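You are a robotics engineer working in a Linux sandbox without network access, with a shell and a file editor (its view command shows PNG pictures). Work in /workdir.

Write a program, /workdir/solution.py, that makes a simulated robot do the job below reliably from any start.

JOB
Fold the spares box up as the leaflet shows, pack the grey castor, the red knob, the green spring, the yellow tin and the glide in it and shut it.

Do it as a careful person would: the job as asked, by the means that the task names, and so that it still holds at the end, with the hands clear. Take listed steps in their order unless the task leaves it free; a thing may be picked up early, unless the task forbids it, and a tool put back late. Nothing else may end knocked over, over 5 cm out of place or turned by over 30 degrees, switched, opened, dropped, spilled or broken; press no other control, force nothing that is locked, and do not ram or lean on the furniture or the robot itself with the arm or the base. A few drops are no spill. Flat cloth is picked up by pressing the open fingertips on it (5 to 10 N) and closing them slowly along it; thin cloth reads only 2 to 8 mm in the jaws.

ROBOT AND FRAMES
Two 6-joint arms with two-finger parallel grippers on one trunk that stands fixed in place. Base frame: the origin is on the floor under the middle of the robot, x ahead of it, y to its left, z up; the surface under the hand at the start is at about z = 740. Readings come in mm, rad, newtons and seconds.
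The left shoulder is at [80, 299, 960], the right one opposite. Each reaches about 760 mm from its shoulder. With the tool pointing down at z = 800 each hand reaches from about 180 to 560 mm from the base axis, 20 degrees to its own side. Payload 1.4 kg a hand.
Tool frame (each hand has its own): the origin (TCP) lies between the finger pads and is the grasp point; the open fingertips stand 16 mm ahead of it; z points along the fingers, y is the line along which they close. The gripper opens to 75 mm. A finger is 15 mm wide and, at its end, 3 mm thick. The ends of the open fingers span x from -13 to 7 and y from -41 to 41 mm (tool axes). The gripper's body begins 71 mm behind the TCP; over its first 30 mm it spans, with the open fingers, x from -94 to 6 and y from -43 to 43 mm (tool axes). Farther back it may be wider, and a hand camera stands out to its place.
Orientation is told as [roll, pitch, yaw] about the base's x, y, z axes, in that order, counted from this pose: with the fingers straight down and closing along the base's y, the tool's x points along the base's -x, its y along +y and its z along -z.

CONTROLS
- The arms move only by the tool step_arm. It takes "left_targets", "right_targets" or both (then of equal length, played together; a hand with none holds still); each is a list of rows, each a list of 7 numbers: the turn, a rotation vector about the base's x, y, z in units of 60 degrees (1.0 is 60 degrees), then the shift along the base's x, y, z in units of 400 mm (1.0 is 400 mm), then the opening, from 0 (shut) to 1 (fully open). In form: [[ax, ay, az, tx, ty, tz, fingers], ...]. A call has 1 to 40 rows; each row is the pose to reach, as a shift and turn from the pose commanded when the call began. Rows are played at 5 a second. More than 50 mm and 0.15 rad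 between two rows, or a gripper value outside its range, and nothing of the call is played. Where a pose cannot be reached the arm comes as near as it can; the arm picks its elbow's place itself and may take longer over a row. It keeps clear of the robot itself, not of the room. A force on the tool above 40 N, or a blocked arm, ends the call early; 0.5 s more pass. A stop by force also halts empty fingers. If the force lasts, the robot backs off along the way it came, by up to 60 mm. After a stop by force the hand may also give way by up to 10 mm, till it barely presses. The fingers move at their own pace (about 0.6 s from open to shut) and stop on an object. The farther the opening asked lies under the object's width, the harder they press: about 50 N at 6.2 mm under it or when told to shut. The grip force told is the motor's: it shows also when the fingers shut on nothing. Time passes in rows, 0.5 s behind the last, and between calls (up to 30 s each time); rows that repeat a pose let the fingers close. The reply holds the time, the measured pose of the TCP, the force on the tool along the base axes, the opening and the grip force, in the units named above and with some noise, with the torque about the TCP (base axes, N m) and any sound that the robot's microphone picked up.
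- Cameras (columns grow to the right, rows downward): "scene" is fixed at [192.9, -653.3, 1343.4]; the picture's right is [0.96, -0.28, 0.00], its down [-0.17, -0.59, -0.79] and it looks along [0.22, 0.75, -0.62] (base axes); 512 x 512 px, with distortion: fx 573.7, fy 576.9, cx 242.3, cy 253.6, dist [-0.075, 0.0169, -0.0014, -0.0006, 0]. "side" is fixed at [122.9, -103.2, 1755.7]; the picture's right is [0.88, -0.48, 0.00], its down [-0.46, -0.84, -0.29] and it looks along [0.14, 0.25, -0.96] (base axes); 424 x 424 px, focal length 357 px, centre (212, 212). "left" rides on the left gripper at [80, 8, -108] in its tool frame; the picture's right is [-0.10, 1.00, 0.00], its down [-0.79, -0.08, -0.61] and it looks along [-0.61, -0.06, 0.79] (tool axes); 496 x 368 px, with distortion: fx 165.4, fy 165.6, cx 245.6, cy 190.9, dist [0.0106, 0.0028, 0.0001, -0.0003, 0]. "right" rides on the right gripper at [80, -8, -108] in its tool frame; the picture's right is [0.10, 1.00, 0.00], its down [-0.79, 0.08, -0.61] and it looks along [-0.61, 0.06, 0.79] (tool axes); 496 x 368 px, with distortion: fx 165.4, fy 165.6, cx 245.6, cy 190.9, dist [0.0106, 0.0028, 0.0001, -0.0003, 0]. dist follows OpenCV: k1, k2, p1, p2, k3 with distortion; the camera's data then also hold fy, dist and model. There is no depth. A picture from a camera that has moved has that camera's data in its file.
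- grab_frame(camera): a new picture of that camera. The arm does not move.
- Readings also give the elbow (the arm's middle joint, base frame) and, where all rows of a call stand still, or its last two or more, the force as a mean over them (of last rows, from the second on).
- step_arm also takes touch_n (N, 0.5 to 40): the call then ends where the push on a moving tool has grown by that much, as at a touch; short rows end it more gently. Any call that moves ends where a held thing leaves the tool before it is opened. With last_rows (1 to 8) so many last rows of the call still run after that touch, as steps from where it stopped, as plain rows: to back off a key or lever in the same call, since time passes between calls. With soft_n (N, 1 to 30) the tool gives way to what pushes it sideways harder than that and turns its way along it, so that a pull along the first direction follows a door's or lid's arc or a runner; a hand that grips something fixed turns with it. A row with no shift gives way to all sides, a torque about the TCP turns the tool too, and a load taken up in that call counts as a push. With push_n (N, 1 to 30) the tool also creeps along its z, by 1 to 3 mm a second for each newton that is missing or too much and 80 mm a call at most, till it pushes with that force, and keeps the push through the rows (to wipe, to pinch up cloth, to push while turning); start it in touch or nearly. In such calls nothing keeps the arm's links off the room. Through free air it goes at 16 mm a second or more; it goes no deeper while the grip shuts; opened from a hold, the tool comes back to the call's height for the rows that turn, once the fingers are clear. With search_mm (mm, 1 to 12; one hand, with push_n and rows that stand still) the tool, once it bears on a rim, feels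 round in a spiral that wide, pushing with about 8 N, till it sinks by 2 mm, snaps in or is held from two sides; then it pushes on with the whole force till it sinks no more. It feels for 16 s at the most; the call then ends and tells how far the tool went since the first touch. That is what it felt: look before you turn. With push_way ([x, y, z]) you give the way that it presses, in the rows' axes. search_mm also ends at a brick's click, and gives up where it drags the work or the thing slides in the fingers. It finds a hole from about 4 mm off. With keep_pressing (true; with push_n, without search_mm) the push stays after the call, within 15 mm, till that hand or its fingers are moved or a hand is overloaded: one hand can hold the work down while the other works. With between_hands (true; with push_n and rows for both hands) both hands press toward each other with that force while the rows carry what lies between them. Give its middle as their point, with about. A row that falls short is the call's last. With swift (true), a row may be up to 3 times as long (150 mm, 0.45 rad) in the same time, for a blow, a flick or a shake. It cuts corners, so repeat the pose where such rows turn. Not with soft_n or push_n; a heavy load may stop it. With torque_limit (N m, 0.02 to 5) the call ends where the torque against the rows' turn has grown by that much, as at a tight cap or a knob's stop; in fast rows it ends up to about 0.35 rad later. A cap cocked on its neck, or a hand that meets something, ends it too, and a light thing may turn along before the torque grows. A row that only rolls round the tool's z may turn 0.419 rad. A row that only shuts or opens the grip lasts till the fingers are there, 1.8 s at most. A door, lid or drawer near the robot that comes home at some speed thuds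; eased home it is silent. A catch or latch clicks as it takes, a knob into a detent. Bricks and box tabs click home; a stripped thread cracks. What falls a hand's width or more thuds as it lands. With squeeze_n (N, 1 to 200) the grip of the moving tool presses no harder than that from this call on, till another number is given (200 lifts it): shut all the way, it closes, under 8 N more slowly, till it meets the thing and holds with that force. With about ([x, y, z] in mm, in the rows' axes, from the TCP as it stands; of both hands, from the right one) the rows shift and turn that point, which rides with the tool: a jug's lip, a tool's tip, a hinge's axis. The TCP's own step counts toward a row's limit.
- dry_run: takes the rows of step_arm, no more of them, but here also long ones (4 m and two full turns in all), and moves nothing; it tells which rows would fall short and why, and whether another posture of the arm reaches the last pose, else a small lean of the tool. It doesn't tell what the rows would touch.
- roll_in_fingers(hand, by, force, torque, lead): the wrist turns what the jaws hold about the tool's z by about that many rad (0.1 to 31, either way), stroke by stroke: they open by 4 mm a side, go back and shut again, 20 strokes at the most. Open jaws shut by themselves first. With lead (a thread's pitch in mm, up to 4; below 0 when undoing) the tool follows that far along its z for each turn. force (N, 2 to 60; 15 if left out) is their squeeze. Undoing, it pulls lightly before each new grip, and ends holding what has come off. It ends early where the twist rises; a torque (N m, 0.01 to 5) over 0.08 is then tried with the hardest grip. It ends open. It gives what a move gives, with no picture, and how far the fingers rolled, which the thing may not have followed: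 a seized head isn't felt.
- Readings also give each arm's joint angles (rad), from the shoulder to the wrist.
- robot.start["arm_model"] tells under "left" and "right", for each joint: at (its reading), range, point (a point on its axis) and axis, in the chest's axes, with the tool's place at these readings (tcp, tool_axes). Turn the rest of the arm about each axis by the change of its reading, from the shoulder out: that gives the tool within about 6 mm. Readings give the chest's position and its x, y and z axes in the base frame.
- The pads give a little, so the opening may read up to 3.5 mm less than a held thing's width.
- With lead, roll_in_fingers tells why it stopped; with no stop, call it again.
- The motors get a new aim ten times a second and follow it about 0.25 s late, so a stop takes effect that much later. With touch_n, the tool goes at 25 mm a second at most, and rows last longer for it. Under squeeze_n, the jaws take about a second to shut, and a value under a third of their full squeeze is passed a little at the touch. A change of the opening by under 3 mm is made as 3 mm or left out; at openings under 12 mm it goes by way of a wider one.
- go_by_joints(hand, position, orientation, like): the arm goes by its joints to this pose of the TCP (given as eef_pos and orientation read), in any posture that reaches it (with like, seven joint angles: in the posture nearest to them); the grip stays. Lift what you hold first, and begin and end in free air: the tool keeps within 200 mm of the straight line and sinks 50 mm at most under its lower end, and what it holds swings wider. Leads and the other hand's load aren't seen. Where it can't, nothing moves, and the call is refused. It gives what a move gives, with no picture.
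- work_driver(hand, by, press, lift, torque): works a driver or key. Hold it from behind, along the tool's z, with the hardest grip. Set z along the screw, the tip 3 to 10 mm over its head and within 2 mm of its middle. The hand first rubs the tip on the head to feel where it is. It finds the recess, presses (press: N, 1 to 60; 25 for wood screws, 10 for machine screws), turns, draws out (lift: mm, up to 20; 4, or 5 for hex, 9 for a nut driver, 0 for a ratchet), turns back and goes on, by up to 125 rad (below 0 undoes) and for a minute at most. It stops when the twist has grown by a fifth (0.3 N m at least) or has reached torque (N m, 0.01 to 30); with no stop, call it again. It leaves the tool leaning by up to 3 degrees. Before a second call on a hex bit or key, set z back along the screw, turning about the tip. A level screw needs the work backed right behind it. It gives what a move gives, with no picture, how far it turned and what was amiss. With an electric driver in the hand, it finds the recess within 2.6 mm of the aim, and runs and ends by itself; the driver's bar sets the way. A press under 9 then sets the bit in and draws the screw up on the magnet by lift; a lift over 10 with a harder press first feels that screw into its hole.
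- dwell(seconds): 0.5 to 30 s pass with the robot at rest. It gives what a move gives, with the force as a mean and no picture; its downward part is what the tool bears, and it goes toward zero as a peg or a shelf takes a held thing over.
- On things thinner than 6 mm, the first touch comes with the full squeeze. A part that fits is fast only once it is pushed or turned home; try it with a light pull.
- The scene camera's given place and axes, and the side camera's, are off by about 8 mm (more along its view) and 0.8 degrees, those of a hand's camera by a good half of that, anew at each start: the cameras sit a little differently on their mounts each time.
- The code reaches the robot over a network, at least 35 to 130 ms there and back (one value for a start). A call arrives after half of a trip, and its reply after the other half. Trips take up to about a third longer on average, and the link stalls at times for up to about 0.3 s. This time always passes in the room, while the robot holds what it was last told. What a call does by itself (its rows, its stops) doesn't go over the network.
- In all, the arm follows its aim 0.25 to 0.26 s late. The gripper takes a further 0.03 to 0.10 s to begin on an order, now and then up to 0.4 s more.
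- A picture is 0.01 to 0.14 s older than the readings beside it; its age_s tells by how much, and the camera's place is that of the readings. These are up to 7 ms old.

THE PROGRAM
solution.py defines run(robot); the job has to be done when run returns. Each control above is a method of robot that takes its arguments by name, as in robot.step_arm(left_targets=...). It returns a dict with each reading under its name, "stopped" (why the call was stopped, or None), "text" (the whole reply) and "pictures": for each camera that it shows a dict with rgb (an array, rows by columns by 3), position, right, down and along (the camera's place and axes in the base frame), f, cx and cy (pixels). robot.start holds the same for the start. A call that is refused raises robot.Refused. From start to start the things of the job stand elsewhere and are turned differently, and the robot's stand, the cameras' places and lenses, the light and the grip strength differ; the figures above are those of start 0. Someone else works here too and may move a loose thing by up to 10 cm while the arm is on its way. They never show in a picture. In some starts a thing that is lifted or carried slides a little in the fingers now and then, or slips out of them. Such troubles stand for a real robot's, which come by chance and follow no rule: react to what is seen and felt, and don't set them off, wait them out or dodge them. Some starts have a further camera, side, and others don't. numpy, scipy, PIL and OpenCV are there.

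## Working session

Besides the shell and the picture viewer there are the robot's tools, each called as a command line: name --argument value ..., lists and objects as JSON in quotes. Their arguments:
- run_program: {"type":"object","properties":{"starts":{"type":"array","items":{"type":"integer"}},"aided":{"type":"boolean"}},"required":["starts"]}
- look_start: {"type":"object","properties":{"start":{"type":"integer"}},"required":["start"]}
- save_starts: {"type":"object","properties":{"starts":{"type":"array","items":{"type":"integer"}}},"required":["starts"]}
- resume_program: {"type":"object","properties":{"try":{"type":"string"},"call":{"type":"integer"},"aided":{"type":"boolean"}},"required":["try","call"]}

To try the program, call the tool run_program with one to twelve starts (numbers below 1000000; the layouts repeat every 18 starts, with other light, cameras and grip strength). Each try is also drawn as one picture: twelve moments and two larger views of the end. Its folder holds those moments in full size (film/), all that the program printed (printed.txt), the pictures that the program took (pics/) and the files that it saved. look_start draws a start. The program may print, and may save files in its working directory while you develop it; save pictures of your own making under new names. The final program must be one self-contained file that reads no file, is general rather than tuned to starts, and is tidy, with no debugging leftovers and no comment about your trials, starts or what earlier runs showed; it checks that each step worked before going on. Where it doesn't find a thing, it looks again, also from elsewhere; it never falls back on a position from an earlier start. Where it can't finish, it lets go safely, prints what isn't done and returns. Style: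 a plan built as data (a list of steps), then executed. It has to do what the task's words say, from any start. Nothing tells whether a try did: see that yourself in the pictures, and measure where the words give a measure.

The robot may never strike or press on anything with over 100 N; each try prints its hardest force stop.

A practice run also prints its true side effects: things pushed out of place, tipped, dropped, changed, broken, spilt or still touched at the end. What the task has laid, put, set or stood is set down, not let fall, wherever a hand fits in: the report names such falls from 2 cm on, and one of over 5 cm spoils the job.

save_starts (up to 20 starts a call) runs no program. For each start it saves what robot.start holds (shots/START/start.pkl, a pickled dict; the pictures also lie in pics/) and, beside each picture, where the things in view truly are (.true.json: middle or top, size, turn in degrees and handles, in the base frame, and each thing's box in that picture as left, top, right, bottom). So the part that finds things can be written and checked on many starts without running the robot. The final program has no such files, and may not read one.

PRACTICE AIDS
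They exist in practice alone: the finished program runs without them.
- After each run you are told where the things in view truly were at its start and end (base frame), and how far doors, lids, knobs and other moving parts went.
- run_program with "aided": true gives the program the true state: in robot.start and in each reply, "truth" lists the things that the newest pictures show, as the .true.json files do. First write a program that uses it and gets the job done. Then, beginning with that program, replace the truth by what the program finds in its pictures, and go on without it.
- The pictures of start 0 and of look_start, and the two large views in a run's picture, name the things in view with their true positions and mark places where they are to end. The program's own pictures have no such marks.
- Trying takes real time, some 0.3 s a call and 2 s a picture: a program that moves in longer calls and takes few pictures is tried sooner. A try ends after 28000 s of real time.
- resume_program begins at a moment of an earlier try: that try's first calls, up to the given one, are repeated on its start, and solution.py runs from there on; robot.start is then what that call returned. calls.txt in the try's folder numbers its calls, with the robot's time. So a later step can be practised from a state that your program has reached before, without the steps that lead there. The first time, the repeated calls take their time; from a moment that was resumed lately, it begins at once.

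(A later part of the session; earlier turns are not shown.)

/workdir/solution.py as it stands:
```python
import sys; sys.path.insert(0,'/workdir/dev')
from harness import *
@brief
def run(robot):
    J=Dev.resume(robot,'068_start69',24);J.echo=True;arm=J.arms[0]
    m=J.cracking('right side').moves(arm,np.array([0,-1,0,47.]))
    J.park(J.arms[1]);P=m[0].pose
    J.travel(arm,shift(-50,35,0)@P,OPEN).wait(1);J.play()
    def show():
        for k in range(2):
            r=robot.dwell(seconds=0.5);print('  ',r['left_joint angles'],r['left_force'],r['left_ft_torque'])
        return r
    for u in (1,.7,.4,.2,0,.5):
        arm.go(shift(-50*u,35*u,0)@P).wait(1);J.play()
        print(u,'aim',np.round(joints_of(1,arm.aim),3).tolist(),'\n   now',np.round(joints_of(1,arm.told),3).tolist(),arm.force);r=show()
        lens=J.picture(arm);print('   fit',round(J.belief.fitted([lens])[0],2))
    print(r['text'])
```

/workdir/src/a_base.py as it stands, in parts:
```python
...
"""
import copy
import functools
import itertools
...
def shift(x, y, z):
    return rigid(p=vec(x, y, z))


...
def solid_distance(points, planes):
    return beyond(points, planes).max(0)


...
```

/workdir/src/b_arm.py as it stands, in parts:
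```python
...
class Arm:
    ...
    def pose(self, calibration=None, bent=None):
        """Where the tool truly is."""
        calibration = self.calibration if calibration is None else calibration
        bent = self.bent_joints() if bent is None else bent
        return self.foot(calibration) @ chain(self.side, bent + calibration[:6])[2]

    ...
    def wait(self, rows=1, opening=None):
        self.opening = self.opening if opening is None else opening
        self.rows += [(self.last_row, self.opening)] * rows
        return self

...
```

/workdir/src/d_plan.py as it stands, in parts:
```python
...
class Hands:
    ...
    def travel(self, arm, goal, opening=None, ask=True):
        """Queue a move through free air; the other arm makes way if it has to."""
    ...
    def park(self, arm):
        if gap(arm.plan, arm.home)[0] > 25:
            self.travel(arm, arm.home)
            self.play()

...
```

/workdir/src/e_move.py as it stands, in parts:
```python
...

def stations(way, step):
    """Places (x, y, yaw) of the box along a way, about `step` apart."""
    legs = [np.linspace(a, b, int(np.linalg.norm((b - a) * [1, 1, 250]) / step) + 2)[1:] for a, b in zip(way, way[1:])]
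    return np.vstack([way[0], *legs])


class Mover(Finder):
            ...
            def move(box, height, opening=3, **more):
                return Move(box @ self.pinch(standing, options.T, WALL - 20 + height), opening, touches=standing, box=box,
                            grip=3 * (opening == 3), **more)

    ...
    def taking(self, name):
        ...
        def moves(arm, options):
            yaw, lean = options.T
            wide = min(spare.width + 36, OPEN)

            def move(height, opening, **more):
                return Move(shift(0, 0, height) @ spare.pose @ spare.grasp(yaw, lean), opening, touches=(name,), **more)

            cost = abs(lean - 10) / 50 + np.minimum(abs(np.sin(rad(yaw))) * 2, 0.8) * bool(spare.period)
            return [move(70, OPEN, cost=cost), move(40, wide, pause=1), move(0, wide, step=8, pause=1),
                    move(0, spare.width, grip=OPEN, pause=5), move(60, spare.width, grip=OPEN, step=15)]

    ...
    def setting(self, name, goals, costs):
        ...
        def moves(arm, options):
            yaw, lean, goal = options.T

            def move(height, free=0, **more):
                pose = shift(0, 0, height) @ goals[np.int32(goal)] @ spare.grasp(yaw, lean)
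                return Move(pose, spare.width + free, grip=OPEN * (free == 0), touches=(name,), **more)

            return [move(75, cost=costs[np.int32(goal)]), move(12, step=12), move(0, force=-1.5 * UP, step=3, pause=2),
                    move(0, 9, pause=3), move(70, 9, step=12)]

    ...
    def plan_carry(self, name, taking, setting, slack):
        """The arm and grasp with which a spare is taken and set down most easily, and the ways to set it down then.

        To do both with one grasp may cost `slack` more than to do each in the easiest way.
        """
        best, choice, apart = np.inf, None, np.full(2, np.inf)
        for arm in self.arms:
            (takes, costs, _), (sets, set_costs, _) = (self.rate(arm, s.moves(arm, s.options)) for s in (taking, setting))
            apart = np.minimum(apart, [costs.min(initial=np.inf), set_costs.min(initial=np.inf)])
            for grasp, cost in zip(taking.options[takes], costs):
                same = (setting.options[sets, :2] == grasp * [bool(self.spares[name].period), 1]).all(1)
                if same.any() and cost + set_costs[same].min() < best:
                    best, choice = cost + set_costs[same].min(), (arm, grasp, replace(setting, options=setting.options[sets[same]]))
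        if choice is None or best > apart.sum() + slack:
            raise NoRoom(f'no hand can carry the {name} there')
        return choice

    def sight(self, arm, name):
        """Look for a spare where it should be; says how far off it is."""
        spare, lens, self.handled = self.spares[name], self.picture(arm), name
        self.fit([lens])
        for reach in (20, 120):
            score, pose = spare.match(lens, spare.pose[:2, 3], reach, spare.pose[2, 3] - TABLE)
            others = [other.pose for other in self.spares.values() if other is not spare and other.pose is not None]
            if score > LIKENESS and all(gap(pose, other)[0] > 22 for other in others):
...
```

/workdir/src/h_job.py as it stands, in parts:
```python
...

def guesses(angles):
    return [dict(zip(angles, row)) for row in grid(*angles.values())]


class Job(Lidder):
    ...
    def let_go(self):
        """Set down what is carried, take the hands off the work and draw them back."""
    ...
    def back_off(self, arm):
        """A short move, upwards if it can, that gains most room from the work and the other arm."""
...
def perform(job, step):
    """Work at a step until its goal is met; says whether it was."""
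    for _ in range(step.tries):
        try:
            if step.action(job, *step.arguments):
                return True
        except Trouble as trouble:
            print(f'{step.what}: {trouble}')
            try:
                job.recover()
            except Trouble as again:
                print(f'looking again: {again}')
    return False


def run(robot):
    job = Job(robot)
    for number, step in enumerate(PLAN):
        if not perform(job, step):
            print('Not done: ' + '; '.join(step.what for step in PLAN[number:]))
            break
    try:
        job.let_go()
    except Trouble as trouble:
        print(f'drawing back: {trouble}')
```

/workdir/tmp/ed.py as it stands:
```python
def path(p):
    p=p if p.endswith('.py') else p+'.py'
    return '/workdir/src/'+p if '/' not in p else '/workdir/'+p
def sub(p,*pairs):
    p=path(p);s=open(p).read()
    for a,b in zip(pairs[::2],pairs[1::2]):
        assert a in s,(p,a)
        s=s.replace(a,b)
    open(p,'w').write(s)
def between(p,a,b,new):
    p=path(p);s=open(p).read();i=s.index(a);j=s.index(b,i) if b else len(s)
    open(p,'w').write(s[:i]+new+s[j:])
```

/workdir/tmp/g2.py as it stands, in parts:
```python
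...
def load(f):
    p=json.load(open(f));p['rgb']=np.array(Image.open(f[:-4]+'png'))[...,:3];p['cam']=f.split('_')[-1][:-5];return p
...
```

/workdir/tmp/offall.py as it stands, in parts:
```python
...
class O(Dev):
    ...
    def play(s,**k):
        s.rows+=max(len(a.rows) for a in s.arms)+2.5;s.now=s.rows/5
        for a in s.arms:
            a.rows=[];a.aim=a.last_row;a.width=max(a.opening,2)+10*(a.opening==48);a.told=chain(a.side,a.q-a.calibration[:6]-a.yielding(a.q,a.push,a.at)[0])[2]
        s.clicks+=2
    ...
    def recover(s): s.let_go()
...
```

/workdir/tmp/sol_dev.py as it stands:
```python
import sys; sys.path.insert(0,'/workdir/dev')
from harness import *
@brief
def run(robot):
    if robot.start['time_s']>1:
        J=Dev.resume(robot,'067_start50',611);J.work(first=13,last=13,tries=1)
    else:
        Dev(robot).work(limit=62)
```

```bash
cd /workdir/tmp; export OMP_NUM_THREADS=1 OPENBLAS_NUM_THREADS=1; python3 - <<'E'
from ed import *
sub('e_move',"""def stations(way, step):""",'''def screened(arm, pose, spare_pose):
    """A cost that grows as the shelf comes between the hand's camera and a spare."""
    sight_line = np.linspace(spare_pose[..., :3, 3] - [24, 0, 0], (pose @ MOUNT[arm.name])[..., :3, 3], 16)
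    return np.maximum(-solid_distance(sight_line, SHELF).min(0), 0) / 5


def stations(way, step):''',
"""            cost = abs(lean - 10) / 50 + np.minimum(abs(np.sin(rad(yaw))) * 2, 0.8) * bool(spare.period)
""","""            cost = abs(lean - 10) / 50 + np.minimum(abs(np.sin(rad(yaw))) * 2, 0.8) * bool(spare.period)
            cost += screened(arm, move(55, wide).pose, spare.pose)
""",
"""            return [move(75, cost=costs[np.int32(goal)]), move(12""","""            cost = costs[np.int32(goal)] + screened(arm, move(70).pose, goals[np.int32(goal)])
            return [move(75, cost=cost), move(12""")
sub('h_job',"""        for arm in self.arms:
            arm.rows = []
            if arm.load and arm.width > 4:
                self.travel(arm, shift(0, 0, 60) @ arm.load.pose).go(arm.load.pose, step=8).wait(2)
                self.play()
            arm.load, arm.bulk = None, 0.0
            arm.go(arm.pose()).wait(3, min(arm.width + 20, OPEN) if arm.width > 1 else 0)
        self.play(squeeze_n=UNLIMITED)
        for arm in 2 * sorted(self.arms, key=lambda arm: -arm.plan[2, 3]):
            try:
                self.back_off(arm)
            except Trouble as trouble:
                print(f'backing off: {trouble}')
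        for arm in sorted(self.arms, key=lambda arm: arm.side * arm.plan[1, 3]):
            self.park(arm)
""","""        for arm in self.arms:
            arm.rows = []
        for arm in self.arms:
            if arm.load and arm.width > 4:
                with despite('putting back'):
                    self.travel(arm, shift(0, 0, 60) @ arm.load.pose).go(arm.load.pose, step=8).wait(2)
                    self.play()
            arm.load, arm.bulk = None, 0.0
            arm.go(arm.pose()).wait(3, min(arm.width + 20, OPEN) if arm.width > 1 else 0)
        with despite('opening the hands'):
            self.play(squeeze_n=UNLIMITED)
        for arm in 2 * sorted(self.arms, key=lambda arm: -arm.plan[2, 3]):
            with despite('backing off'):
                self.back_off(arm)
        for arm in 2 * sorted(self.arms, key=lambda arm: arm.side * arm.plan[1, 3]):
            with despite('drawing back'):
                self.park(arm)
""","""def guesses(angles):""",'''@contextlib.contextmanager
def despite(what):
    """Tell of a trouble in this block, and go on."""
    try:
        yield
    except Trouble as trouble:
        print(f'{what}: {trouble}')


def guesses(angles):''',
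"""            try:
                job.recover()
            except Trouble as again:
                print(f'looking again: {again}')
""","""            with despite('looking again'):
                job.recover()
""","""    try:
        job.let_go()
    except Trouble as trouble:
        print(f'drawing back: {trouble}')
""","""    job.let_go()
""")
sub('a_base',"import copy\n","import contextlib\nimport copy\n")
E
(python3 offall.py 0,5,11,15,2 > oa0.txt 2>&1 & python3 offall.py 14,10,6,1,3 > oa1.txt 2>&1; wait); grep -hE "#####|TROUBLE|CRASH|FAIL|END|cpu|aside|shift|plan_carry|views|VIEWS" oa0.txt oa1.txt | cut -c1-130
```

```text
Still running in the background as job /tmp/bash_jobs.1000/c94d380e7a71 (pid 13932).
```

```bash
cat /tmp/bash_jobs.1000/c94d380e7a71/stdout | awk '{$1=$1};1' | cut -c1-110
```

```text
##### 0
0 views 6 6 6
0 aside red knob
0 plan_carry red knob right [140. 5.] 42 0.1s
0 aside green spring
0 plan_carry green spring right [0. 5.] 37 0.3s
0 shift [341 47 -12] [405 -15 -7]
0 shift [405 -15 -7] [405 -15 7]
0 aside grey castor
0 plan_carry grey castor right [ 0. -10.] 47 0.5s
0 plan_carry grey castor right [0. 5.] 34 0.4s
0 plan_carry red knob right [40. 5.] 31 0.2s
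0 plan_carry green spring right [ 0. 20.] 16 0.1s
0 plan_carry yellow tin left [0. 5.] 28 0.1s
0 plan_carry glide left [260. 5.] 72 0.1s
0 CRASH 'NoneType' object has no attribute 'pose' ['close_up:140', 'shut_lid:32', 'shut_lid:172', 'flap_is_in:
0 FAILED
0 END t=1268 real=126 cpu=125 0 0 None
cpu 126
##### 5
0 views 6 6 6
0 aside red knob
0 plan_carry red knob right [240. 5.] 40 0.1s
0 aside green spring
0 plan_carry green spring right [180. 5.] 46 0.2s
0 shift [323 -19 -24] [405 -55 7]
0 shift [405 -55 7] [405 -15 0]
0 aside grey castor
0 plan_carry grey castor right [ 0. -10.] 47 0.4s
0 plan_carry grey castor right [0. 5.] 34 0.4s
0 plan_carry red knob right [100. 5.] 31 0.2s
0 plan_carry green spring right [20. 20.] 7 0.1s
0 aside yellow tin
0 plan_carry yellow tin left [ 0. -10.] 46 0.1s
0 plan_carry yellow tin left [280. 5.] 27 0.1s
0 plan_carry glide left [300. 5.] 72 0.2s
0 CRASH 'NoneType' object has no attribute 'pose' ['close_up:140', 'shut_lid:32', 'shut_lid:172', 'flap_is_in:
0 FAILED
0 END t=1250 real=127 cpu=251 0 0 None
cpu 127
##### 11
0 views 6 6 6
0 aside red knob
0 plan_carry red knob right [200. 5.] 38 0.1s
0 aside glide
0 plan_carry glide left [220. 5.] 40 0.1s
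0 shift [344 61 -9] [405 25 -7]
0 shift [405 25 -7] [405 -15 -7]
0 shift [405 -15 -7] [405 -15 7]
0 aside grey castor
0 plan_carry grey castor right [ 0. -10.] 45 0.4s
0 plan_carry grey castor right [0. 5.] 34 0.3s
0 plan_carry red knob right [0. 5.] 31 0.1s
0 aside green spring
0 plan_carry green spring right [180. 5.] 42 0.2s
0 plan_carry green spring right [-20. 20.] 10 0.1s
0 plan_carry yellow tin left [240. 5.] 29 0.1s
0 plan_carry glide left [340. 5.] 72 0.1s
0 CRASH 'NoneType' object has no attribute 'pose' ['close_up:140', 'shut_lid:32', 'shut_lid:172', 'flap_is_in:
0 FAILED
0 END t=1370 real=129 cpu=378 0 0 None
cpu 129
##### 15
0 views 6 6 6
0 shift [410 18 -3] [405 25 7]
0 shift [405 25 7] [405 -15 0]
0 plan_carry grey castor right [0. 5.] 34 0.3s
0 plan_carry red knob right [280. 5.] 31 0.2s
0 aside green spring
0 plan_carry green spring right [180. 5.] 40 0.2s
0 plan_carry green spring right [ 0. 20.] 16 0.1s
0 plan_carry yellow tin left [80. 20.] 15 0.1s
0 plan_carry glide left [320. 5.] 72 0.1s
0 CRASH 'NoneType' object has no attribute 'pose' ['close_up:140', 'shut_lid:32', 'shut_lid:172', 'flap_is_in:
0 FAILED
0 END t=1230 real=113 cpu=491 0 0 None
cpu 113
##### 2
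0 views 6 6 6
0 shift [325 -40 -9] [405 -55 7]
0 shift [405 -55 7] [405 -55 0]
0 aside grey castor
0 plan_carry grey castor right [ 0. -10.] 41 0.8s
0 plan_carry grey castor right [0. 5.] 34 0.7s
0 plan_carry red knob right [220. 5.] 31 0.1s
0 plan_carry green spring right [ 0. 20.] 16 0.1s
0 plan_carry yellow tin left [180. 5.] 27 0.1s
0 plan_carry glide left [80. 5.] 72 0.1s
0 CRASH 'NoneType' object has no attribute 'pose' ['close_up:140', 'shut_lid:32', 'shut_lid:172', 'flap_is_in:
0 FAILED
0 END t=1211 real=123 cpu=606 0 0 None
cpu 123
##### 14
0 views 6 6 6
0 aside yellow tin
0 plan_carry yellow tin left [120. 5.] 35 0.1s
0 aside glide
0 plan_carry glide left [80. 5.] 46 0.1s
0 shift [ 268 21 -162] [ 405 65 -194]
0 aside red knob
0 plan_carry red knob right [300. 5.] 48 0.1s
0 shift [ 405 65 -194] [ 385 -15 -187]
0 shift [ 385 -15 -187] [ 385 -15 -194]
0 shift [ 385 -15 -194] [ 405 25 -180]
0 aside grey castor
0 plan_carry grey castor right [ 0. -10.] 32 0.4s
0 plan_carry grey castor right [180. 5.] 37 0.3s
0 plan_carry red knob right [40. 20.] 34 0.1s
0 plan_carry green spring right [180. 20.] 16 0.2s
0 plan_carry yellow tin left [0. 5.] 11 0.1s
0 plan_carry glide left [20. 5.] 72 0.1s
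0 CRASH 'NoneType' object has no attribute 'pose' ['close_up:140', 'shut_lid:32', 'shut_lid:172', 'flap_is_in:
0 FAILED
0 END t=1287 real=133 cpu=132 0 0 None
cpu 133
##### 10
0 views 6 6 6
0 aside yellow tin
0 plan_carry yellow tin left [240. 5.] 19 0.1s
0 aside glide
0 plan_carry glide left [160. 5.] 36 0.1s
0 shift [ 323 -126 -28] [405 -55 7]
0 shift [405 -55 7] [405 -15 0]
0 plan_carry grey castor right [40. 5.] 28 0.4s
0 plan_carry red knob right [280. 5.] 27 0.2s
0 plan_carry green spring right [0. 5.] 10 0.2s
0 plan_carry yellow tin left [340. 5.] 22 0.1s
0 plan_carry glide left [20. 20.] 45 0.1s
0 CRASH 'NoneType' object has no attribute 'pose' ['close_up:140', 'shut_lid:32', 'shut_lid:172', 'flap_is_in:
0 FAILED
0 END t=1232 real=123 cpu=254 0 0 None
cpu 123
##### 6
0 views 6 6 6
0 aside yellow tin
0 plan_carry yellow tin left [240. 5.] 45 0.1s
0 aside glide
0 plan_carry glide left [40. 20.] 37 0.1s
0 shift [ 499 -163 -2] [405 -55 -7]
0 shift [405 -55 -7] [405 -55 0]
0 plan_carry grey castor right [0. 5.] 34 0.3s
0 plan_carry red knob right [100. 44.] 10 0.1s
0 plan_carry green spring right [ 0. 20.] 16 0.1s
0 plan_carry yellow tin left [340. 5.] 27 0.1s
0 plan_carry glide left [ 0. 20.] 71 0.2s
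0 CRASH 'NoneType' object has no attribute 'pose' ['close_up:140', 'shut_lid:32', 'shut_lid:172', 'flap_is_in:
0 FAILED
0 END t=1223 real=108 cpu=361 0 0 None
cpu 108
##### 1
0 views 6 6 6
0 aside green spring
0 plan_carry green spring right [0. 5.] 46 0.2s
0 shift [343 -37 25] [405 -95 14]
0 aside glide
0 plan_carry glide left [120. 5.] 48 0.1s
0 shift [405 -95 14] [385 -15 7]
0 shift [385 -15 7] [385 -15 14]
0 shift [385 -15 14] [405 -55 0]
0 aside grey castor
0 plan_carry grey castor right [ 0. -10.] 24 0.4s
0 plan_carry grey castor right [0. 5.] 34 0.4s
0 plan_carry red knob right [220. 5.] 31 0.1s
0 plan_carry green spring right [ 0. 20.] 16 0.1s
0 plan_carry yellow tin left [300. 5.] 27 0.1s
0 plan_carry glide left [340. 5.] 72 0.1s
0 CRASH 'NoneType' object has no attribute 'pose' ['close_up:140', 'shut_lid:32', 'shut_lid:172', 'flap_is_in:
0 FAILED
0 END t=1268 real=131 cpu=490 0 0 None
cpu 131
##### 3
0 views 6 6 6
0 aside yellow tin
0 plan_carry yellow tin left [80. 5.] 25 0.1s
0 shift [379 -30 -9] [405 -15 7]
0 shift [405 -15 7] [425 -15 7]
0 shift [425 -15 7] [405 -15 14]
0 aside grey castor
0 plan_carry grey castor right [ 0. -10.] 48 0.4s
0 plan_carry grey castor right [0. 5.] 34 0.3s
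0 plan_carry red knob right [260. 5.] 26 0.1s
0 plan_carry green spring right [ 0. 20.] 16 0.1s
0 plan_carry yellow tin left [200. 5.] 28 0.1s
0 plan_carry glide left [220. 5.] 72 0.1s
0 CRASH 'NoneType' object has no attribute 'pose' ['close_up:140', 'shut_lid:32', 'shut_lid:172', 'flap_is_in:
0 FAILED
0 END t=1305 real=134 cpu=618 0 0 None
cpu 134
```

```bash
cd /workdir; ls -ldt --time-style=full-iso runs/* | head -20 | awk '{print $6,substr($7,1,8),$9}'; for r in runs/069* runs/070* runs/071*; do echo $r; head -3 $r/log.txt 2>/dev/null| cut -c1-150; tail -1 $r/calls.txt | cut -c1-100; done
```

```text
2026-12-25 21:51:53 runs/071_start69
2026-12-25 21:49:36 runs/070_start69
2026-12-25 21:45:07 runs/069_start71
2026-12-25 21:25:13 runs/068_start54
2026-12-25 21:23:06 runs/068_start57
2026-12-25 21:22:44 runs/068_start59
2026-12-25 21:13:02 runs/068_start62
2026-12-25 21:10:08 runs/068_start66
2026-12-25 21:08:53 runs/068_start58
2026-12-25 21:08:30 runs/068_start64
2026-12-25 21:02:43 runs/068_start55
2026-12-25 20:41:36 runs/068_start65
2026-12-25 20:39:40 runs/068_start68
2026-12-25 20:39:03 runs/068_start71
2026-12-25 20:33:55 runs/068_start69
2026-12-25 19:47:37 runs/067_start43
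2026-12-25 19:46:52 runs/067_start37
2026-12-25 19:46:28 runs/067_start42
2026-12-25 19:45:51 runs/067_start36
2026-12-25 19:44:47 runs/067_start45
runs/069_start71
36 ===== 1 fold the side walls up t=80 real=0
36 pick right side 384,-124,17:1.9 1s
36 choose cracking 0.05 right [ 0.  1.  0. 47.] None 0.2s
155 313.6 s grab_frame
runs/070_start69
260 82.9 s grab_frame
runs/071_start69
50 75.1 s grab_frame
```

```bash
cd /workdir; cp tmp/sol_dev.py solution.py; rm -rf /tmp/src_bak6; cp -r src /tmp/src_bak6; python3 -c "import solution"
```

```text
(no output)
```

run_program --starts '[72,77,83,87,76,80,84,74,86,79,85,78]' --aided true

```text
start 72: the program ran to its end; ended at 1510 s after 773 calls; force stops 1, the hardest at 40 N; side effects: none; picture: runs/072_start72/film.png
truly, at the start (base frame, mm): spares box middle [341.0, 47.0, 741.0], turned -12.0 degrees; grey castor middle [250.0, -250.0, 760.0], turned -85.0 degrees; spares box inside top [341.0, 48.0, 743.0], turned -12.0 degrees; red knob middle [332.0, -204.0, 756.0], turned -166.0 degrees; green spring middle [482.0, -152.0, 753.0], turned -127.0 degrees; yellow tin middle [367.0, 466.0, 751.0], turned -59.0 degrees; glide middle [216.0, 402.0, 760.0], turned -35.0 degrees; spares box wall top middle [314.0, -84.0, 741.0], turned to -0.0 degrees (shut 90.0, open 0.0); spares box front wall middle [320.0, -55.0, 741.0], turned to -0.0 degrees (shut 90.0, open 0.0); spares box inner wall middle [308.0, -113.0, 741.0], turned to -0.0 degrees (shut 90.0, open 0.0); spares box lid middle [382.0, 244.0, 741.0], turned to 0.0 degrees (shut 90.0, open 0.0); spares box back wall middle [362.0, 148.0, 741.0], turned to -0.0 degrees (shut 90.0, open 0.0); spares box right front ear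 middle [440.0, -79.0, 741.0], turned to -0.0 degrees (shut 90.0, open 0.0); spares box right lid wing middle [493.0, 224.0, 741.0], turned to 0.0 degrees (shut 90.0, open 0.0); spares box right back ear middle [483.0, 122.0, 741.0], turned to 0.0 degrees (shut 90.0, open 0.0); spares box left lid wing middle [273.0, 270.0, 741.0], turned to 0.0 degrees (shut 90.0, open 0.0)
truly, at the end (base frame, mm): spares box inside top [400.0, -29.0, 743.0], turned -6.0 degrees; spares box wall top middle [392.0, -103.0, 795.0], turned to 89.3 degrees (shut 90.0, open 0.0); spares box front wall middle [392.0, -107.0, 768.0], turned to 89.5 degrees (shut 90.0, open 0.0); spares box inner wall middle [392.0, -100.0, 769.0], turned to 89.9 degrees (shut 90.0, open 0.0); spares box lid flap middle [393.0, -95.0, 766.0], turned to 84.9 degrees (shut 90.0, open 0.0); spares box back wall middle [409.0, 47.0, 768.0], turned to 87.8 degrees (shut 90.0, open 0.0); spares box left side middle [304.0, -20.0, 768.0], turned to 89.9 degrees (shut 90.0, open 0.0); spares box lid middle [401.0, -23.0, 791.0], turned to 94.9 degrees (shut 90.0, open 0.0); spares box left lid wing middle [309.0, -15.0, 771.0], turned to 88.1 degrees (shut 90.0, open 0.0)
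truly, parts that move: spares box wall top turns from 90 (shut) to 0 (open) degrees: -0 at the start, -0 to 97.9 on the way, 89.3 at the end; spares box front wall turns from 90 (shut) to 0 (open) degrees: -0 at the start, -0.1 to 90.5 on the way, 89.5 at the end; spares box inner wall turns from 90 (shut) to 0 (open) degrees: -0 at the start, -0 to 109.3 on the way, 89.9 at the end; spares box lid turns from 90 (shut) to 0 (open) degrees: 0 at the start, -0.8 to 94.9 on the way, 94.9 at the end; spares box back wall turns from 90 (shut) to 0 (open) degrees: -0 at the start, -3.9 to 90.5 on the way, 87.8 at the end; spares box right front ear turns from 90 (shut) to 0 (open) degrees: -0 at the start, -66.2 to 158.4 on the way, 89.6 at the end; spares box right lid wing turns from 90 (shut) to 0 (open) degrees: 0 at the start, 0 to 172 on the way, 88.9 at the end; spares box right back ear turns from 90 (shut) to 0 (open) degrees: 0 at the start, -66.2 to 156.5 on the way, 89.5 at the end

start 77: the program ran to its end; ended at 1984 s after 981 calls; force stops 1, the hardest at 40 N; side effects: none; picture: runs/072_start77/film.png
truly, at the start (base frame, mm): spares box middle [323.0, -19.0, 741.0], turned -24.0 degrees; grey castor middle [250.0, -300.0, 760.0], turned -85.0 degrees; spares box inside top [324.0, -18.0, 743.0], turned -24.0 degrees; red knob middle [461.0, -288.0, 756.0], turned 29.0 degrees; green spring middle [491.0, -110.0, 753.0], turned 142.0 degrees; yellow tin middle [203.0, 360.0, 751.0], turned -122.0 degrees; glide middle [280.0, 314.0, 760.0], turned 41.0 degrees; spares box left back ear middle [253.0, 125.0, 741.0], turned to 0.0 degrees (shut 90.0, open 0.0); spares box right front ear middle [393.0, -163.0, 741.0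], turned to -0.0 degrees (shut 90.0, open 0.0); spares box back wall middle [366.0, 75.0, 741.0], turned to -0.0 degrees (shut 90.0, open 0.0); spares box left lid wing middle [305.0, 213.0, 741.0], turned to 0.0 degrees (shut 90.0, open 0.0); spares box wall top middle [268.0, -141.0, 741.0], turned to -0.0 degrees (shut 90.0, open 0.0); spares box inner wall middle [256.0, -167.0, 741.0], turned to -0.0 degrees (shut 90.0, open 0.0); spares box front wall middle [281.0, -113.0, 741.0], turned to -0.0 degrees (shut 90.0, open 0.0); spares box lid middle [406.0, 164.0, 741.0], turned to 0.0 degrees (shut 90.0, open 0.0); spares box left side middle [211.0, 31.0, 741.0], turned to 0.0 degrees (shut 90.0, open 0.0)
truly, at the end (base frame, mm): spares box middle [394.0, -72.0, 741.0], turned 1.0 degrees; spares box inside top [394.0, -71.0, 743.0], turned 1.0 degrees; yellow tin middle [203.0, 360.0, 751.0], turned -122.0 degrees; spares box wall top middle [396.0, -146.0, 795.0], turned to 88.6 degrees (shut 90.0, open 0.0); spares box front wall middle [396.0, -149.0, 768.0], turned to 89.5 degrees (shut 90.0, open 0.0); spares box inner wall middle [396.0, -142.0, 769.0], turned to 90.6 degrees (shut 90.0, open 0.0); spares box lid flap middle [396.0, -138.0, 766.0], turned to 85.1 degrees (shut 90.0, open 0.0); spares box left side middle [298.0, -75.0, 768.0], turned to 89.7 degrees (shut 90.0, open 0.0); spares box left lid wing middle [306.0, -70.0, 771.0], turned to 99.8 degrees (shut 90.0, open 0.0); spares box lid middle [394.0, -65.0, 791.0], turned to 94.6 degrees (shut 90.0, open 0.0); spares box right side middle [491.0, -70.0, 768.0], turned to 89.7 degrees (shut 90.0, open 0.0); spares box right lid wing middle [486.0, -66.0, 771.0], turned to 90.4 degrees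 (shut 90.0, open 0.0); spares box left back ear middle [325.0, -1.0, 768.0], turned to 89.5 degrees (shut 90.0, open 0.0); spares box back wall middle [392.0, 5.0, 768.0], turned to 87.8 degrees (shut 90.0, open 0.0)
truly, parts that move: spares box left back ear turns from 90 (shut) to 0 (open) degrees: 0 at the start, -75.4 to 162.3 on the way, 89.5 at the end; spares box right front ear turns from 90 (shut) to 0 (open) degrees: -0 at the start, -75.3 to 158.2 on the way, 89.6 at the end; spares box back wall turns from 90 (shut) to 0 (open) degrees: -0 at the start, -2.3 to 90.5 on the way, 87.8 at the end; spares box left lid wing turns from 90 (shut) to 0 (open) degrees: 0 at the start, 0 to 172 on the way, 99.8 at the end; spares box wall top turns from 90 (shut) to 0 (open) degrees: -0 at the start, -0 to 97.8 on the way, 88.6 at the end; spares box inner wall turns from 90 (shut) to 0 (open) degrees: -0 at the start, -0 to 110.6 on the way, 90.6 at the end; spares box front wall turns from 90 (shut) to 0 (open) degrees: -0 at the start, -0.1 to 90.5 on the way, 89.5 at the end; spares box lid turns from 90 (shut) to 0 (open) degrees: 0 at the start, -0.7 to 94.8 on the way, 94.6 at the end
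failed at 11 pack the yellow tin

start 83: the program ran to its end; ended at 1687 s after 820 calls; force stops 1, the hardest at 40 N; side effects: none; picture: runs/072_start83/film.png
truly, at the start (base frame, mm): spares box middle [344.0, 61.0, 741.0], turned -9.0 degrees; grey castor middle [250.0, -200.0, 760.0], turned -85.0 degrees; spares box inside top [344.0, 63.0, 743.0], turned -9.0 degrees; red knob middle [464.0, -136.0, 756.0], turned 41.0 degrees; green spring middle [344.0, -249.0, 753.0], turned 155.0 degrees; yellow tin middle [313.0, 448.0, 751.0], turned -13.0 degrees; glide middle [220.0, 286.0, 760.0], turned 9.0 degrees; spares box inner wall middle [317.0, -99.0, 741.0], turned to -0.0 degrees (shut 90.0, open 0.0); spares box back wall middle [361.0, 163.0, 741.0], turned to -0.0 degrees (shut 90.0, open 0.0); spares box wall top middle [322.0, -70.0, 741.0], turned to -0.0 degrees (shut 90.0, open 0.0); spares box front wall middle [327.0, -40.0, 741.0], turned to -0.0 degrees (shut 90.0, open 0.0); spares box lid middle [377.0, 260.0, 741.0], turned to 0.0 degrees (shut 90.0, open 0.0); grey castor wheels middle [227.0, -202.0, 760.0], turned to -0.0 degrees (shut 0.0, open 360.0); spares box left back ear middle [240.0, 183.0, 741.0], turned to 0.0 degrees (shut 90.0, open 0.0); spares box left lid wing middle [267.0, 282.0, 741.0], turned to 0.0 degrees (shut 90.0, open 0.0); spares box right front ear middle [448.0, -60.0, 741.0], turned to -0.0 degrees (shut 90.0, open 0.0)
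truly, at the end (base frame, mm): spares box inside top [388.0, -30.0, 743.0], turned -5.0 degrees; spares box wall top middle [382.0, -105.0, 795.0], turned to 88.6 degrees (shut 90.0, open 0.0); spares box front wall middle [382.0, -108.0, 768.0], turned to 89.5 degrees (shut 90.0, open 0.0); spares box inner wall middle [382.0, -101.0, 769.0], turned to 90.6 degrees (shut 90.0, open 0.0); spares box lid flap middle [383.0, -96.0, 766.0], turned to 84.9 degrees (shut 90.0, open 0.0); spares box back wall middle [395.0, 46.0, 768.0], turned to 87.8 degrees (shut 90.0, open 0.0); spares box left side middle [292.0, -24.0, 768.0], turned to 90.7 degrees (shut 90.0, open 0.0); spares box lid middle [389.0, -24.0, 791.0], turned to 94.8 degrees (shut 90.0, open 0.0); spares box left lid wing middle [298.0, -19.0, 771.0], turned to 92.7 degrees (shut 90.0, open 0.0); spares box right side middle [485.0, -40.0, 768.0], turned to 89.7 degrees (shut 90.0, open 0.0)
truly, parts that move: spares box inner wall turns from 90 (shut) to 0 (open) degrees: -0 at the start, -0 to 109.6 on the way, 90.6 at the end; spares box back wall turns from 90 (shut) to 0 (open) degrees: -0 at the start, -4.8 to 90.5 on the way, 87.8 at the end; spares box wall top turns from 90 (shut) to 0 (open) degrees: -0 at the start, -0 to 98 on the way, 88.6 at the end; spares box front wall turns from 90 (shut) to 0 (open) degrees: -0 at the start, -0.1 to 90.5 on the way, 89.5 at the end; spares box lid turns from 90 (shut) to 0 (open) degrees: 0 at the start, -0.5 to 94.9 on the way, 94.8 at the end; grey castor wheels turns from 0 (shut) to 360 (open) degrees: -0 at the start, -1.7 to 0.3 on the way, -1.7 at the end; spares box left back ear turns from 90 (shut) to 0 (open) degrees: 0 at the start,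 -75.9 to 162.6 on the way, 89.6 at the end; spares box left lid wing turns from 90 (shut) to 0 (open) degrees: 0 at the start, 0 to 172 on the way, 92.7 at the end

start 87: the program ran to its end; ended at 519 s after 220 calls; force stops 0; side effects: none; picture: runs/072_start87/film.png
truly, at the start (base frame, mm): spares box middle [410.0, 18.0, 741.0], turned -3.0 degrees; grey castor middle [350.0, -250.0, 760.0], turned -85.0 degrees; spares box inside top [410.0, 20.0, 743.0], turned -3.0 degrees; red knob middle [559.0, -187.0, 756.0], turned -100.0 degrees; green spring middle [476.0, -321.0, 753.0], turned 34.0 degrees; yellow tin middle [597.0, 285.0, 751.0], turned 161.0 degrees; glide middle [469.0, 457.0, 760.0], turned -27.0 degrees; spares box left front ear middle [281.0, -77.0, 741.0], turned to -0.0 degrees (shut 90.0, open 0.0); grey castor wheels middle [327.0, -252.0, 760.0], turned to -0.0 degrees (shut 0.0, open 360.0); spares box inner wall middle [401.0, -144.0, 741.0], turned to -0.0 degrees (shut 90.0, open 0.0); spares box wall top middle [402.0, -115.0, 741.0], turned to -0.0 degrees (shut 90.0, open 0.0); spares box front wall middle [404.0, -85.0, 741.0], turned to -0.0 degrees (shut 90.0, open 0.0); spares box left side middle [287.0, 25.0, 741.0], turned to 0.0 degrees (shut 90.0, open 0.0); spares box lid flap middle [426.0, 312.0, 741.0], turned to 0.0 degrees (shut 90.0, open 0.0); spares box right front ear middle [527.0, -91.0, 741.0], turned to -0.0 degrees (shut 90.0, open 0.0); spares box left lid wing middle [309.0, 229.0, 741.0], turned to 0.0 degrees (shut 90.0, open 0.0)
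truly, at the end (base frame, mm): spares box middle [399.0, 23.0, 741.0], turned -6.0 degrees; grey castor middle [350.0, -250.0, 760.0], turned -85.0 degrees; spares box inside top [399.0, 25.0, 743.0], turned -6.0 degrees; red knob middle [559.0, -187.0, 756.0], turned -100.0 degrees; green spring middle [476.0, -321.0, 753.0], turned 34.0 degrees; yellow tin middle [597.0, 285.0, 751.0], turned 161.0 degrees; glide middle [469.0, 457.0, 760.0], turned -27.0 degrees; grey castor wheels middle [327.0, -252.0, 760.0], turned to -0.0 degrees (shut 0.0, open 360.0); spares box lid flap middle [427.0, 317.0, 742.0], turned to 0.0 degrees (shut 90.0, open 0.0); spares box left lid wing middle [307.0, 238.0, 742.0], turned to -0.0 degrees (shut 90.0, open 0.0); spares box lid middle [418.0, 224.0, 742.0], turned to -0.1 degrees (shut 90.0, open 0.0); spares box left back ear middle [287.0, 137.0, 742.0], turned to 0.1 degrees (shut 90.0, open 0.0); spares box inner wall middle [383.0, -138.0, 742.0], turned to -0.0 degrees (shut 90.0, open 0.0); spares box back wall middle [409.0, 126.0, 742.0], turned to 0.1 degrees (shut 90.0, open 0.0); spares box wall top middle [386.0, -109.0, 742.0], turned to -0.0 degrees (shut 90.0, open 0.0); spares box right lid wing middle [530.0, 216.0, 742.0], turned to 0.0 degrees (shut 90.0, open 0.0)
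truly, parts that move: spares box left front ear turns from 90 (shut) to 0 (open) degrees: -0 at the start, -0 to -0 on the way, 0 at the end; grey castor wheels turns from 0 (shut) to 360 (open) degrees: -0 at the start, -0 to -0 on the way, -0 at the end; spares box inner wall turns from 90 (shut) to 0 (open) degrees: -0 at the start, -0 to -0 on the way, -0 at the end; spares box wall top turns from 90 (shut) to 0 (open) degrees: -0 at the start, -0 to -0 on the way, -0 at the end; spares box front wall turns from 90 (shut) to 0 (open) degrees: -0 at the start, -0 to 0.2 on the way, 0.1 at the end; spares box left side turns from 90 (shut) to 0 (open) degrees: 0 at the start, 0 to 0.1 on the way, 0.1 at the end; spares box lid flap turns from 90 (shut) to 0 (open) degrees: 0 at the start, 0 to 0 on the way, 0 at the end; spares box right front ear turns from 90 (shut) to 0 (open) degrees: -0 at the start, -28.3 to -0 on the way, -11.3 at the end
failed at 1 fold the side walls up

start 76: the program ran to its end; ended at 1645 s after 825 calls; force stops 1, the hardest at 40 N; side effects: none; picture: runs/072_start76/film.png
truly, at the start (base frame, mm): spares box middle [380.0, -38.0, 741.0], turned 2.0 degrees; grey castor middle [300.0, -300.0, 760.0], turned -85.0 degrees; spares box inside top [380.0, -37.0, 743.0], turned 2.0 degrees; red knob middle [263.0, -222.0, 756.0], turned -17.0 degrees; green spring middle [606.0, -134.0, 753.0], turned 162.0 degrees; yellow tin middle [490.0, 369.0, 751.0], turned 37.0 degrees; glide middle [667.0, 225.0, 760.0], turned 63.0 degrees; spares box left lid wing middle [260.0, 162.0, 741.0], turned to 0.0 degrees (shut 90.0, open 0.0); spares box lid middle [373.0, 163.0, 741.0], turned to 0.0 degrees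 (shut 90.0, open 0.0); spares box left back ear middle [254.0, 59.0, 741.0], turned to 0.0 degrees (shut 90.0, open 0.0); spares box back wall middle [376.0, 65.0, 741.0], turned to -0.0 degrees (shut 90.0, open 0.0); spares box left front ear middle [262.0, -146.0, 741.0], turned to -0.0 degrees (shut 90.0, open 0.0); spares box wall top middle [386.0, -171.0, 741.0], turned to -0.0 degrees (shut 90.0, open 0.0); spares box front wall middle [384.0, -142.0, 741.0], turned to -0.0 degrees (shut 90.0, open 0.0); grey castor wheels middle [277.0, -302.0, 760.0], turned to -0.0 degrees (shut 0.0, open 360.0); spares box lid flap middle [369.0, 256.0, 741.0], turned to 0.0 degrees (shut 90.0, open 0.0)
truly, at the end (base frame, mm): spares box middle [399.0, -26.0, 741.0], turned 8.0 degrees; spares box inside top [399.0, -24.0, 743.0], turned 8.0 degrees; spares box wall top middle [409.0, -99.0, 795.0], turned to 90.2 degrees (shut 90.0, open 0.0); spares box front wall middle [410.0, -102.0, 768.0], turned to 89.5 degrees (shut 90.0, open 0.0); spares box inner wall middle [409.0, -95.0, 768.0], turned to 89.1 degrees (shut 90.0, open 0.0); spares box left side middle [304.0, -39.0, 768.0], turned to 90.1 degrees (shut 90.0, open 0.0); spares box back wall middle [389.0, 51.0, 768.0], turned to 87.8 degrees (shut 90.0, open 0.0); spares box left back ear middle [323.0, 38.0, 768.0], turned to 89.5 degrees (shut 90.0, open 0.0); spares box left lid wing middle [307.0, -34.0, 771.0], turned to 90.0 degrees (shut 90.0, open 0.0); spares box lid middle [398.0, -19.0, 791.0], turned to 94.8 degrees (shut 90.0, open 0.0)
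truly, parts that move: spares box left lid wing turns from 90 (shut) to 0 (open) degrees: 0 at the start, 0 to 172 on the way, 90 at the end; spares box lid turns from 90 (shut) to 0 (open) degrees: 0 at the start, -1.1 to 94.9 on the way, 94.8 at the end; spares box left back ear turns from 90 (shut) to 0 (open) degrees: 0 at the start, -72.8 to 162.6 on the way, 89.5 at the end; spares box back wall turns from 90 (shut) to 0 (open) degrees: -0 at the start, -0.3 to 90.5 on the way, 87.8 at the end; spares box left front ear turns from 90 (shut) to 0 (open) degrees: -0 at the start, -73.3 to 160.7 on the way, 89.6 at the end; spares box wall top turns from 90 (shut) to 0 (open) degrees: -0 at the start, -0 to 98.2 on the way, 90.2 at the end; spares box front wall turns from 90 (shut) to 0 (open) degrees: -0 at the start, -0.9 to 90.5 on the way, 89.5 at the end; grey castor wheels turns from 0 (shut) to 360 (open) degrees: -0 at the start, -0 to 236.2 on the way, 235.9 at the end

start 80: the program ran to its end; ended at 1512 s after 753 calls; force stops 0; side effects: none; picture: runs/072_start80/film.png
truly, at the start (base frame, mm): spares box middle [444.0, -48.0, 741.0], turned -14.0 degrees; grey castor middle [350.0, -300.0, 760.0], turned -85.0 degrees; spares box inside top [444.0, -46.0, 743.0], turned -14.0 degrees; red knob middle [467.0, -312.0, 756.0], turned 97.0 degrees; green spring middle [652.0, -277.0, 753.0], turned 110.0 degrees; yellow tin middle [555.0, 421.0, 751.0], turned -125.0 degrees; glide middle [413.0, 340.0, 760.0], turned 15.0 degrees; grey castor wheels middle [327.0, -302.0, 760.0], turned to -0.0 degrees (shut 0.0, open 360.0); spares box inner wall middle [404.0, -205.0, 741.0], turned to -0.0 degrees (shut 90.0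, open 0.0); spares box wall top middle [411.0, -177.0, 741.0], turned to -0.0 degrees (shut 90.0, open 0.0); spares box left front ear middle [299.0, -117.0, 741.0], turned to 0.0 degrees (shut 90.0, open 0.0); spares box front wall middle [418.0, -148.0, 741.0], turned to -0.0 degrees (shut 90.0, open 0.0); spares box left back ear middle [350.0, 82.0, 741.0], turned to 0.0 degrees (shut 90.0, open 0.0); spares box left lid wing middle [386.0, 178.0, 741.0], turned to 0.0 degrees (shut 90.0, open 0.0); spares box left side middle [325.0, -17.0, 741.0], turned to 0.0 degrees (shut 90.0, open 0.0); spares box right front ear middle [538.0, -178.0, 741.0], turned to -0.0 degrees (shut 90.0, open 0.0)
truly, at the end (base frame, mm): spares box inside top [399.0, -28.0, 743.0], turned 6.0 degrees; spares box wall top middle [407.0, -103.0, 795.0], turned to 90.2 degrees (shut 90.0, open 0.0); spares box front wall middle [407.0, -106.0, 768.0], turned to 89.5 degrees (shut 90.0, open 0.0); spares box inner wall middle [407.0, -99.0, 768.0], turned to 89.0 degrees (shut 90.0, open 0.0); spares box left side middle [303.0, -40.0, 768.0], turned to 89.7 degrees (shut 90.0, open 0.0); spares box left lid wing middle [307.0, -35.0, 771.0], turned to 90.5 degrees (shut 90.0, open 0.0); spares box left back ear middle [324.0, 36.0, 768.0], turned to 89.5 degrees (shut 90.0, open 0.0); spares box back wall middle [390.0, 48.0, 768.0], turned to 87.8 degrees (shut 90.0, open 0.0); spares box lid middle [398.0, -23.0, 791.0], turned to 94.9 degrees (shut 90.0, open 0.0)
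truly, parts that move: grey castor wheels turns from 0 (shut) to 360 (open) degrees: -0 at the start, -0.4 to 0.3 on the way, -0.3 at the end; spares box inner wall turns from 90 (shut) to 0 (open) degrees: -0 at the start, -0.2 to 110.1 on the way, 89 at the end; spares box wall top turns from 90 (shut) to 0 (open) degrees: -0 at the start, -0 to 97.7 on the way, 90.2 at the end; spares box left front ear turns from 90 (shut) to 0 (open) degrees: 0 at the start, -76.1 to 162 on the way, 89.6 at the end; spares box front wall turns from 90 (shut) to 0 (open) degrees: -0 at the start, -1 to 90.5 on the way, 89.5 at the end; spares box left back ear turns from 90 (shut) to 0 (open) degrees: 0 at the start, -76.1 to 162.5 on the way, 89.5 at the end; spares box left lid wing turns from 90 (shut) to 0 (open) degrees: 0 at the start, 0 to 171.4 on the way, 90.5 at the end; spares box left side turns from 90 (shut) to 0 (open) degrees: 0 at the start, 0 to 160.5 on the way, 89.7 at the end

start 84: the program ran to its end; ended at 2104 s after 974 calls; force stops 4, the hardest at 56 N; side effects: none; picture: runs/072_start84/film.png
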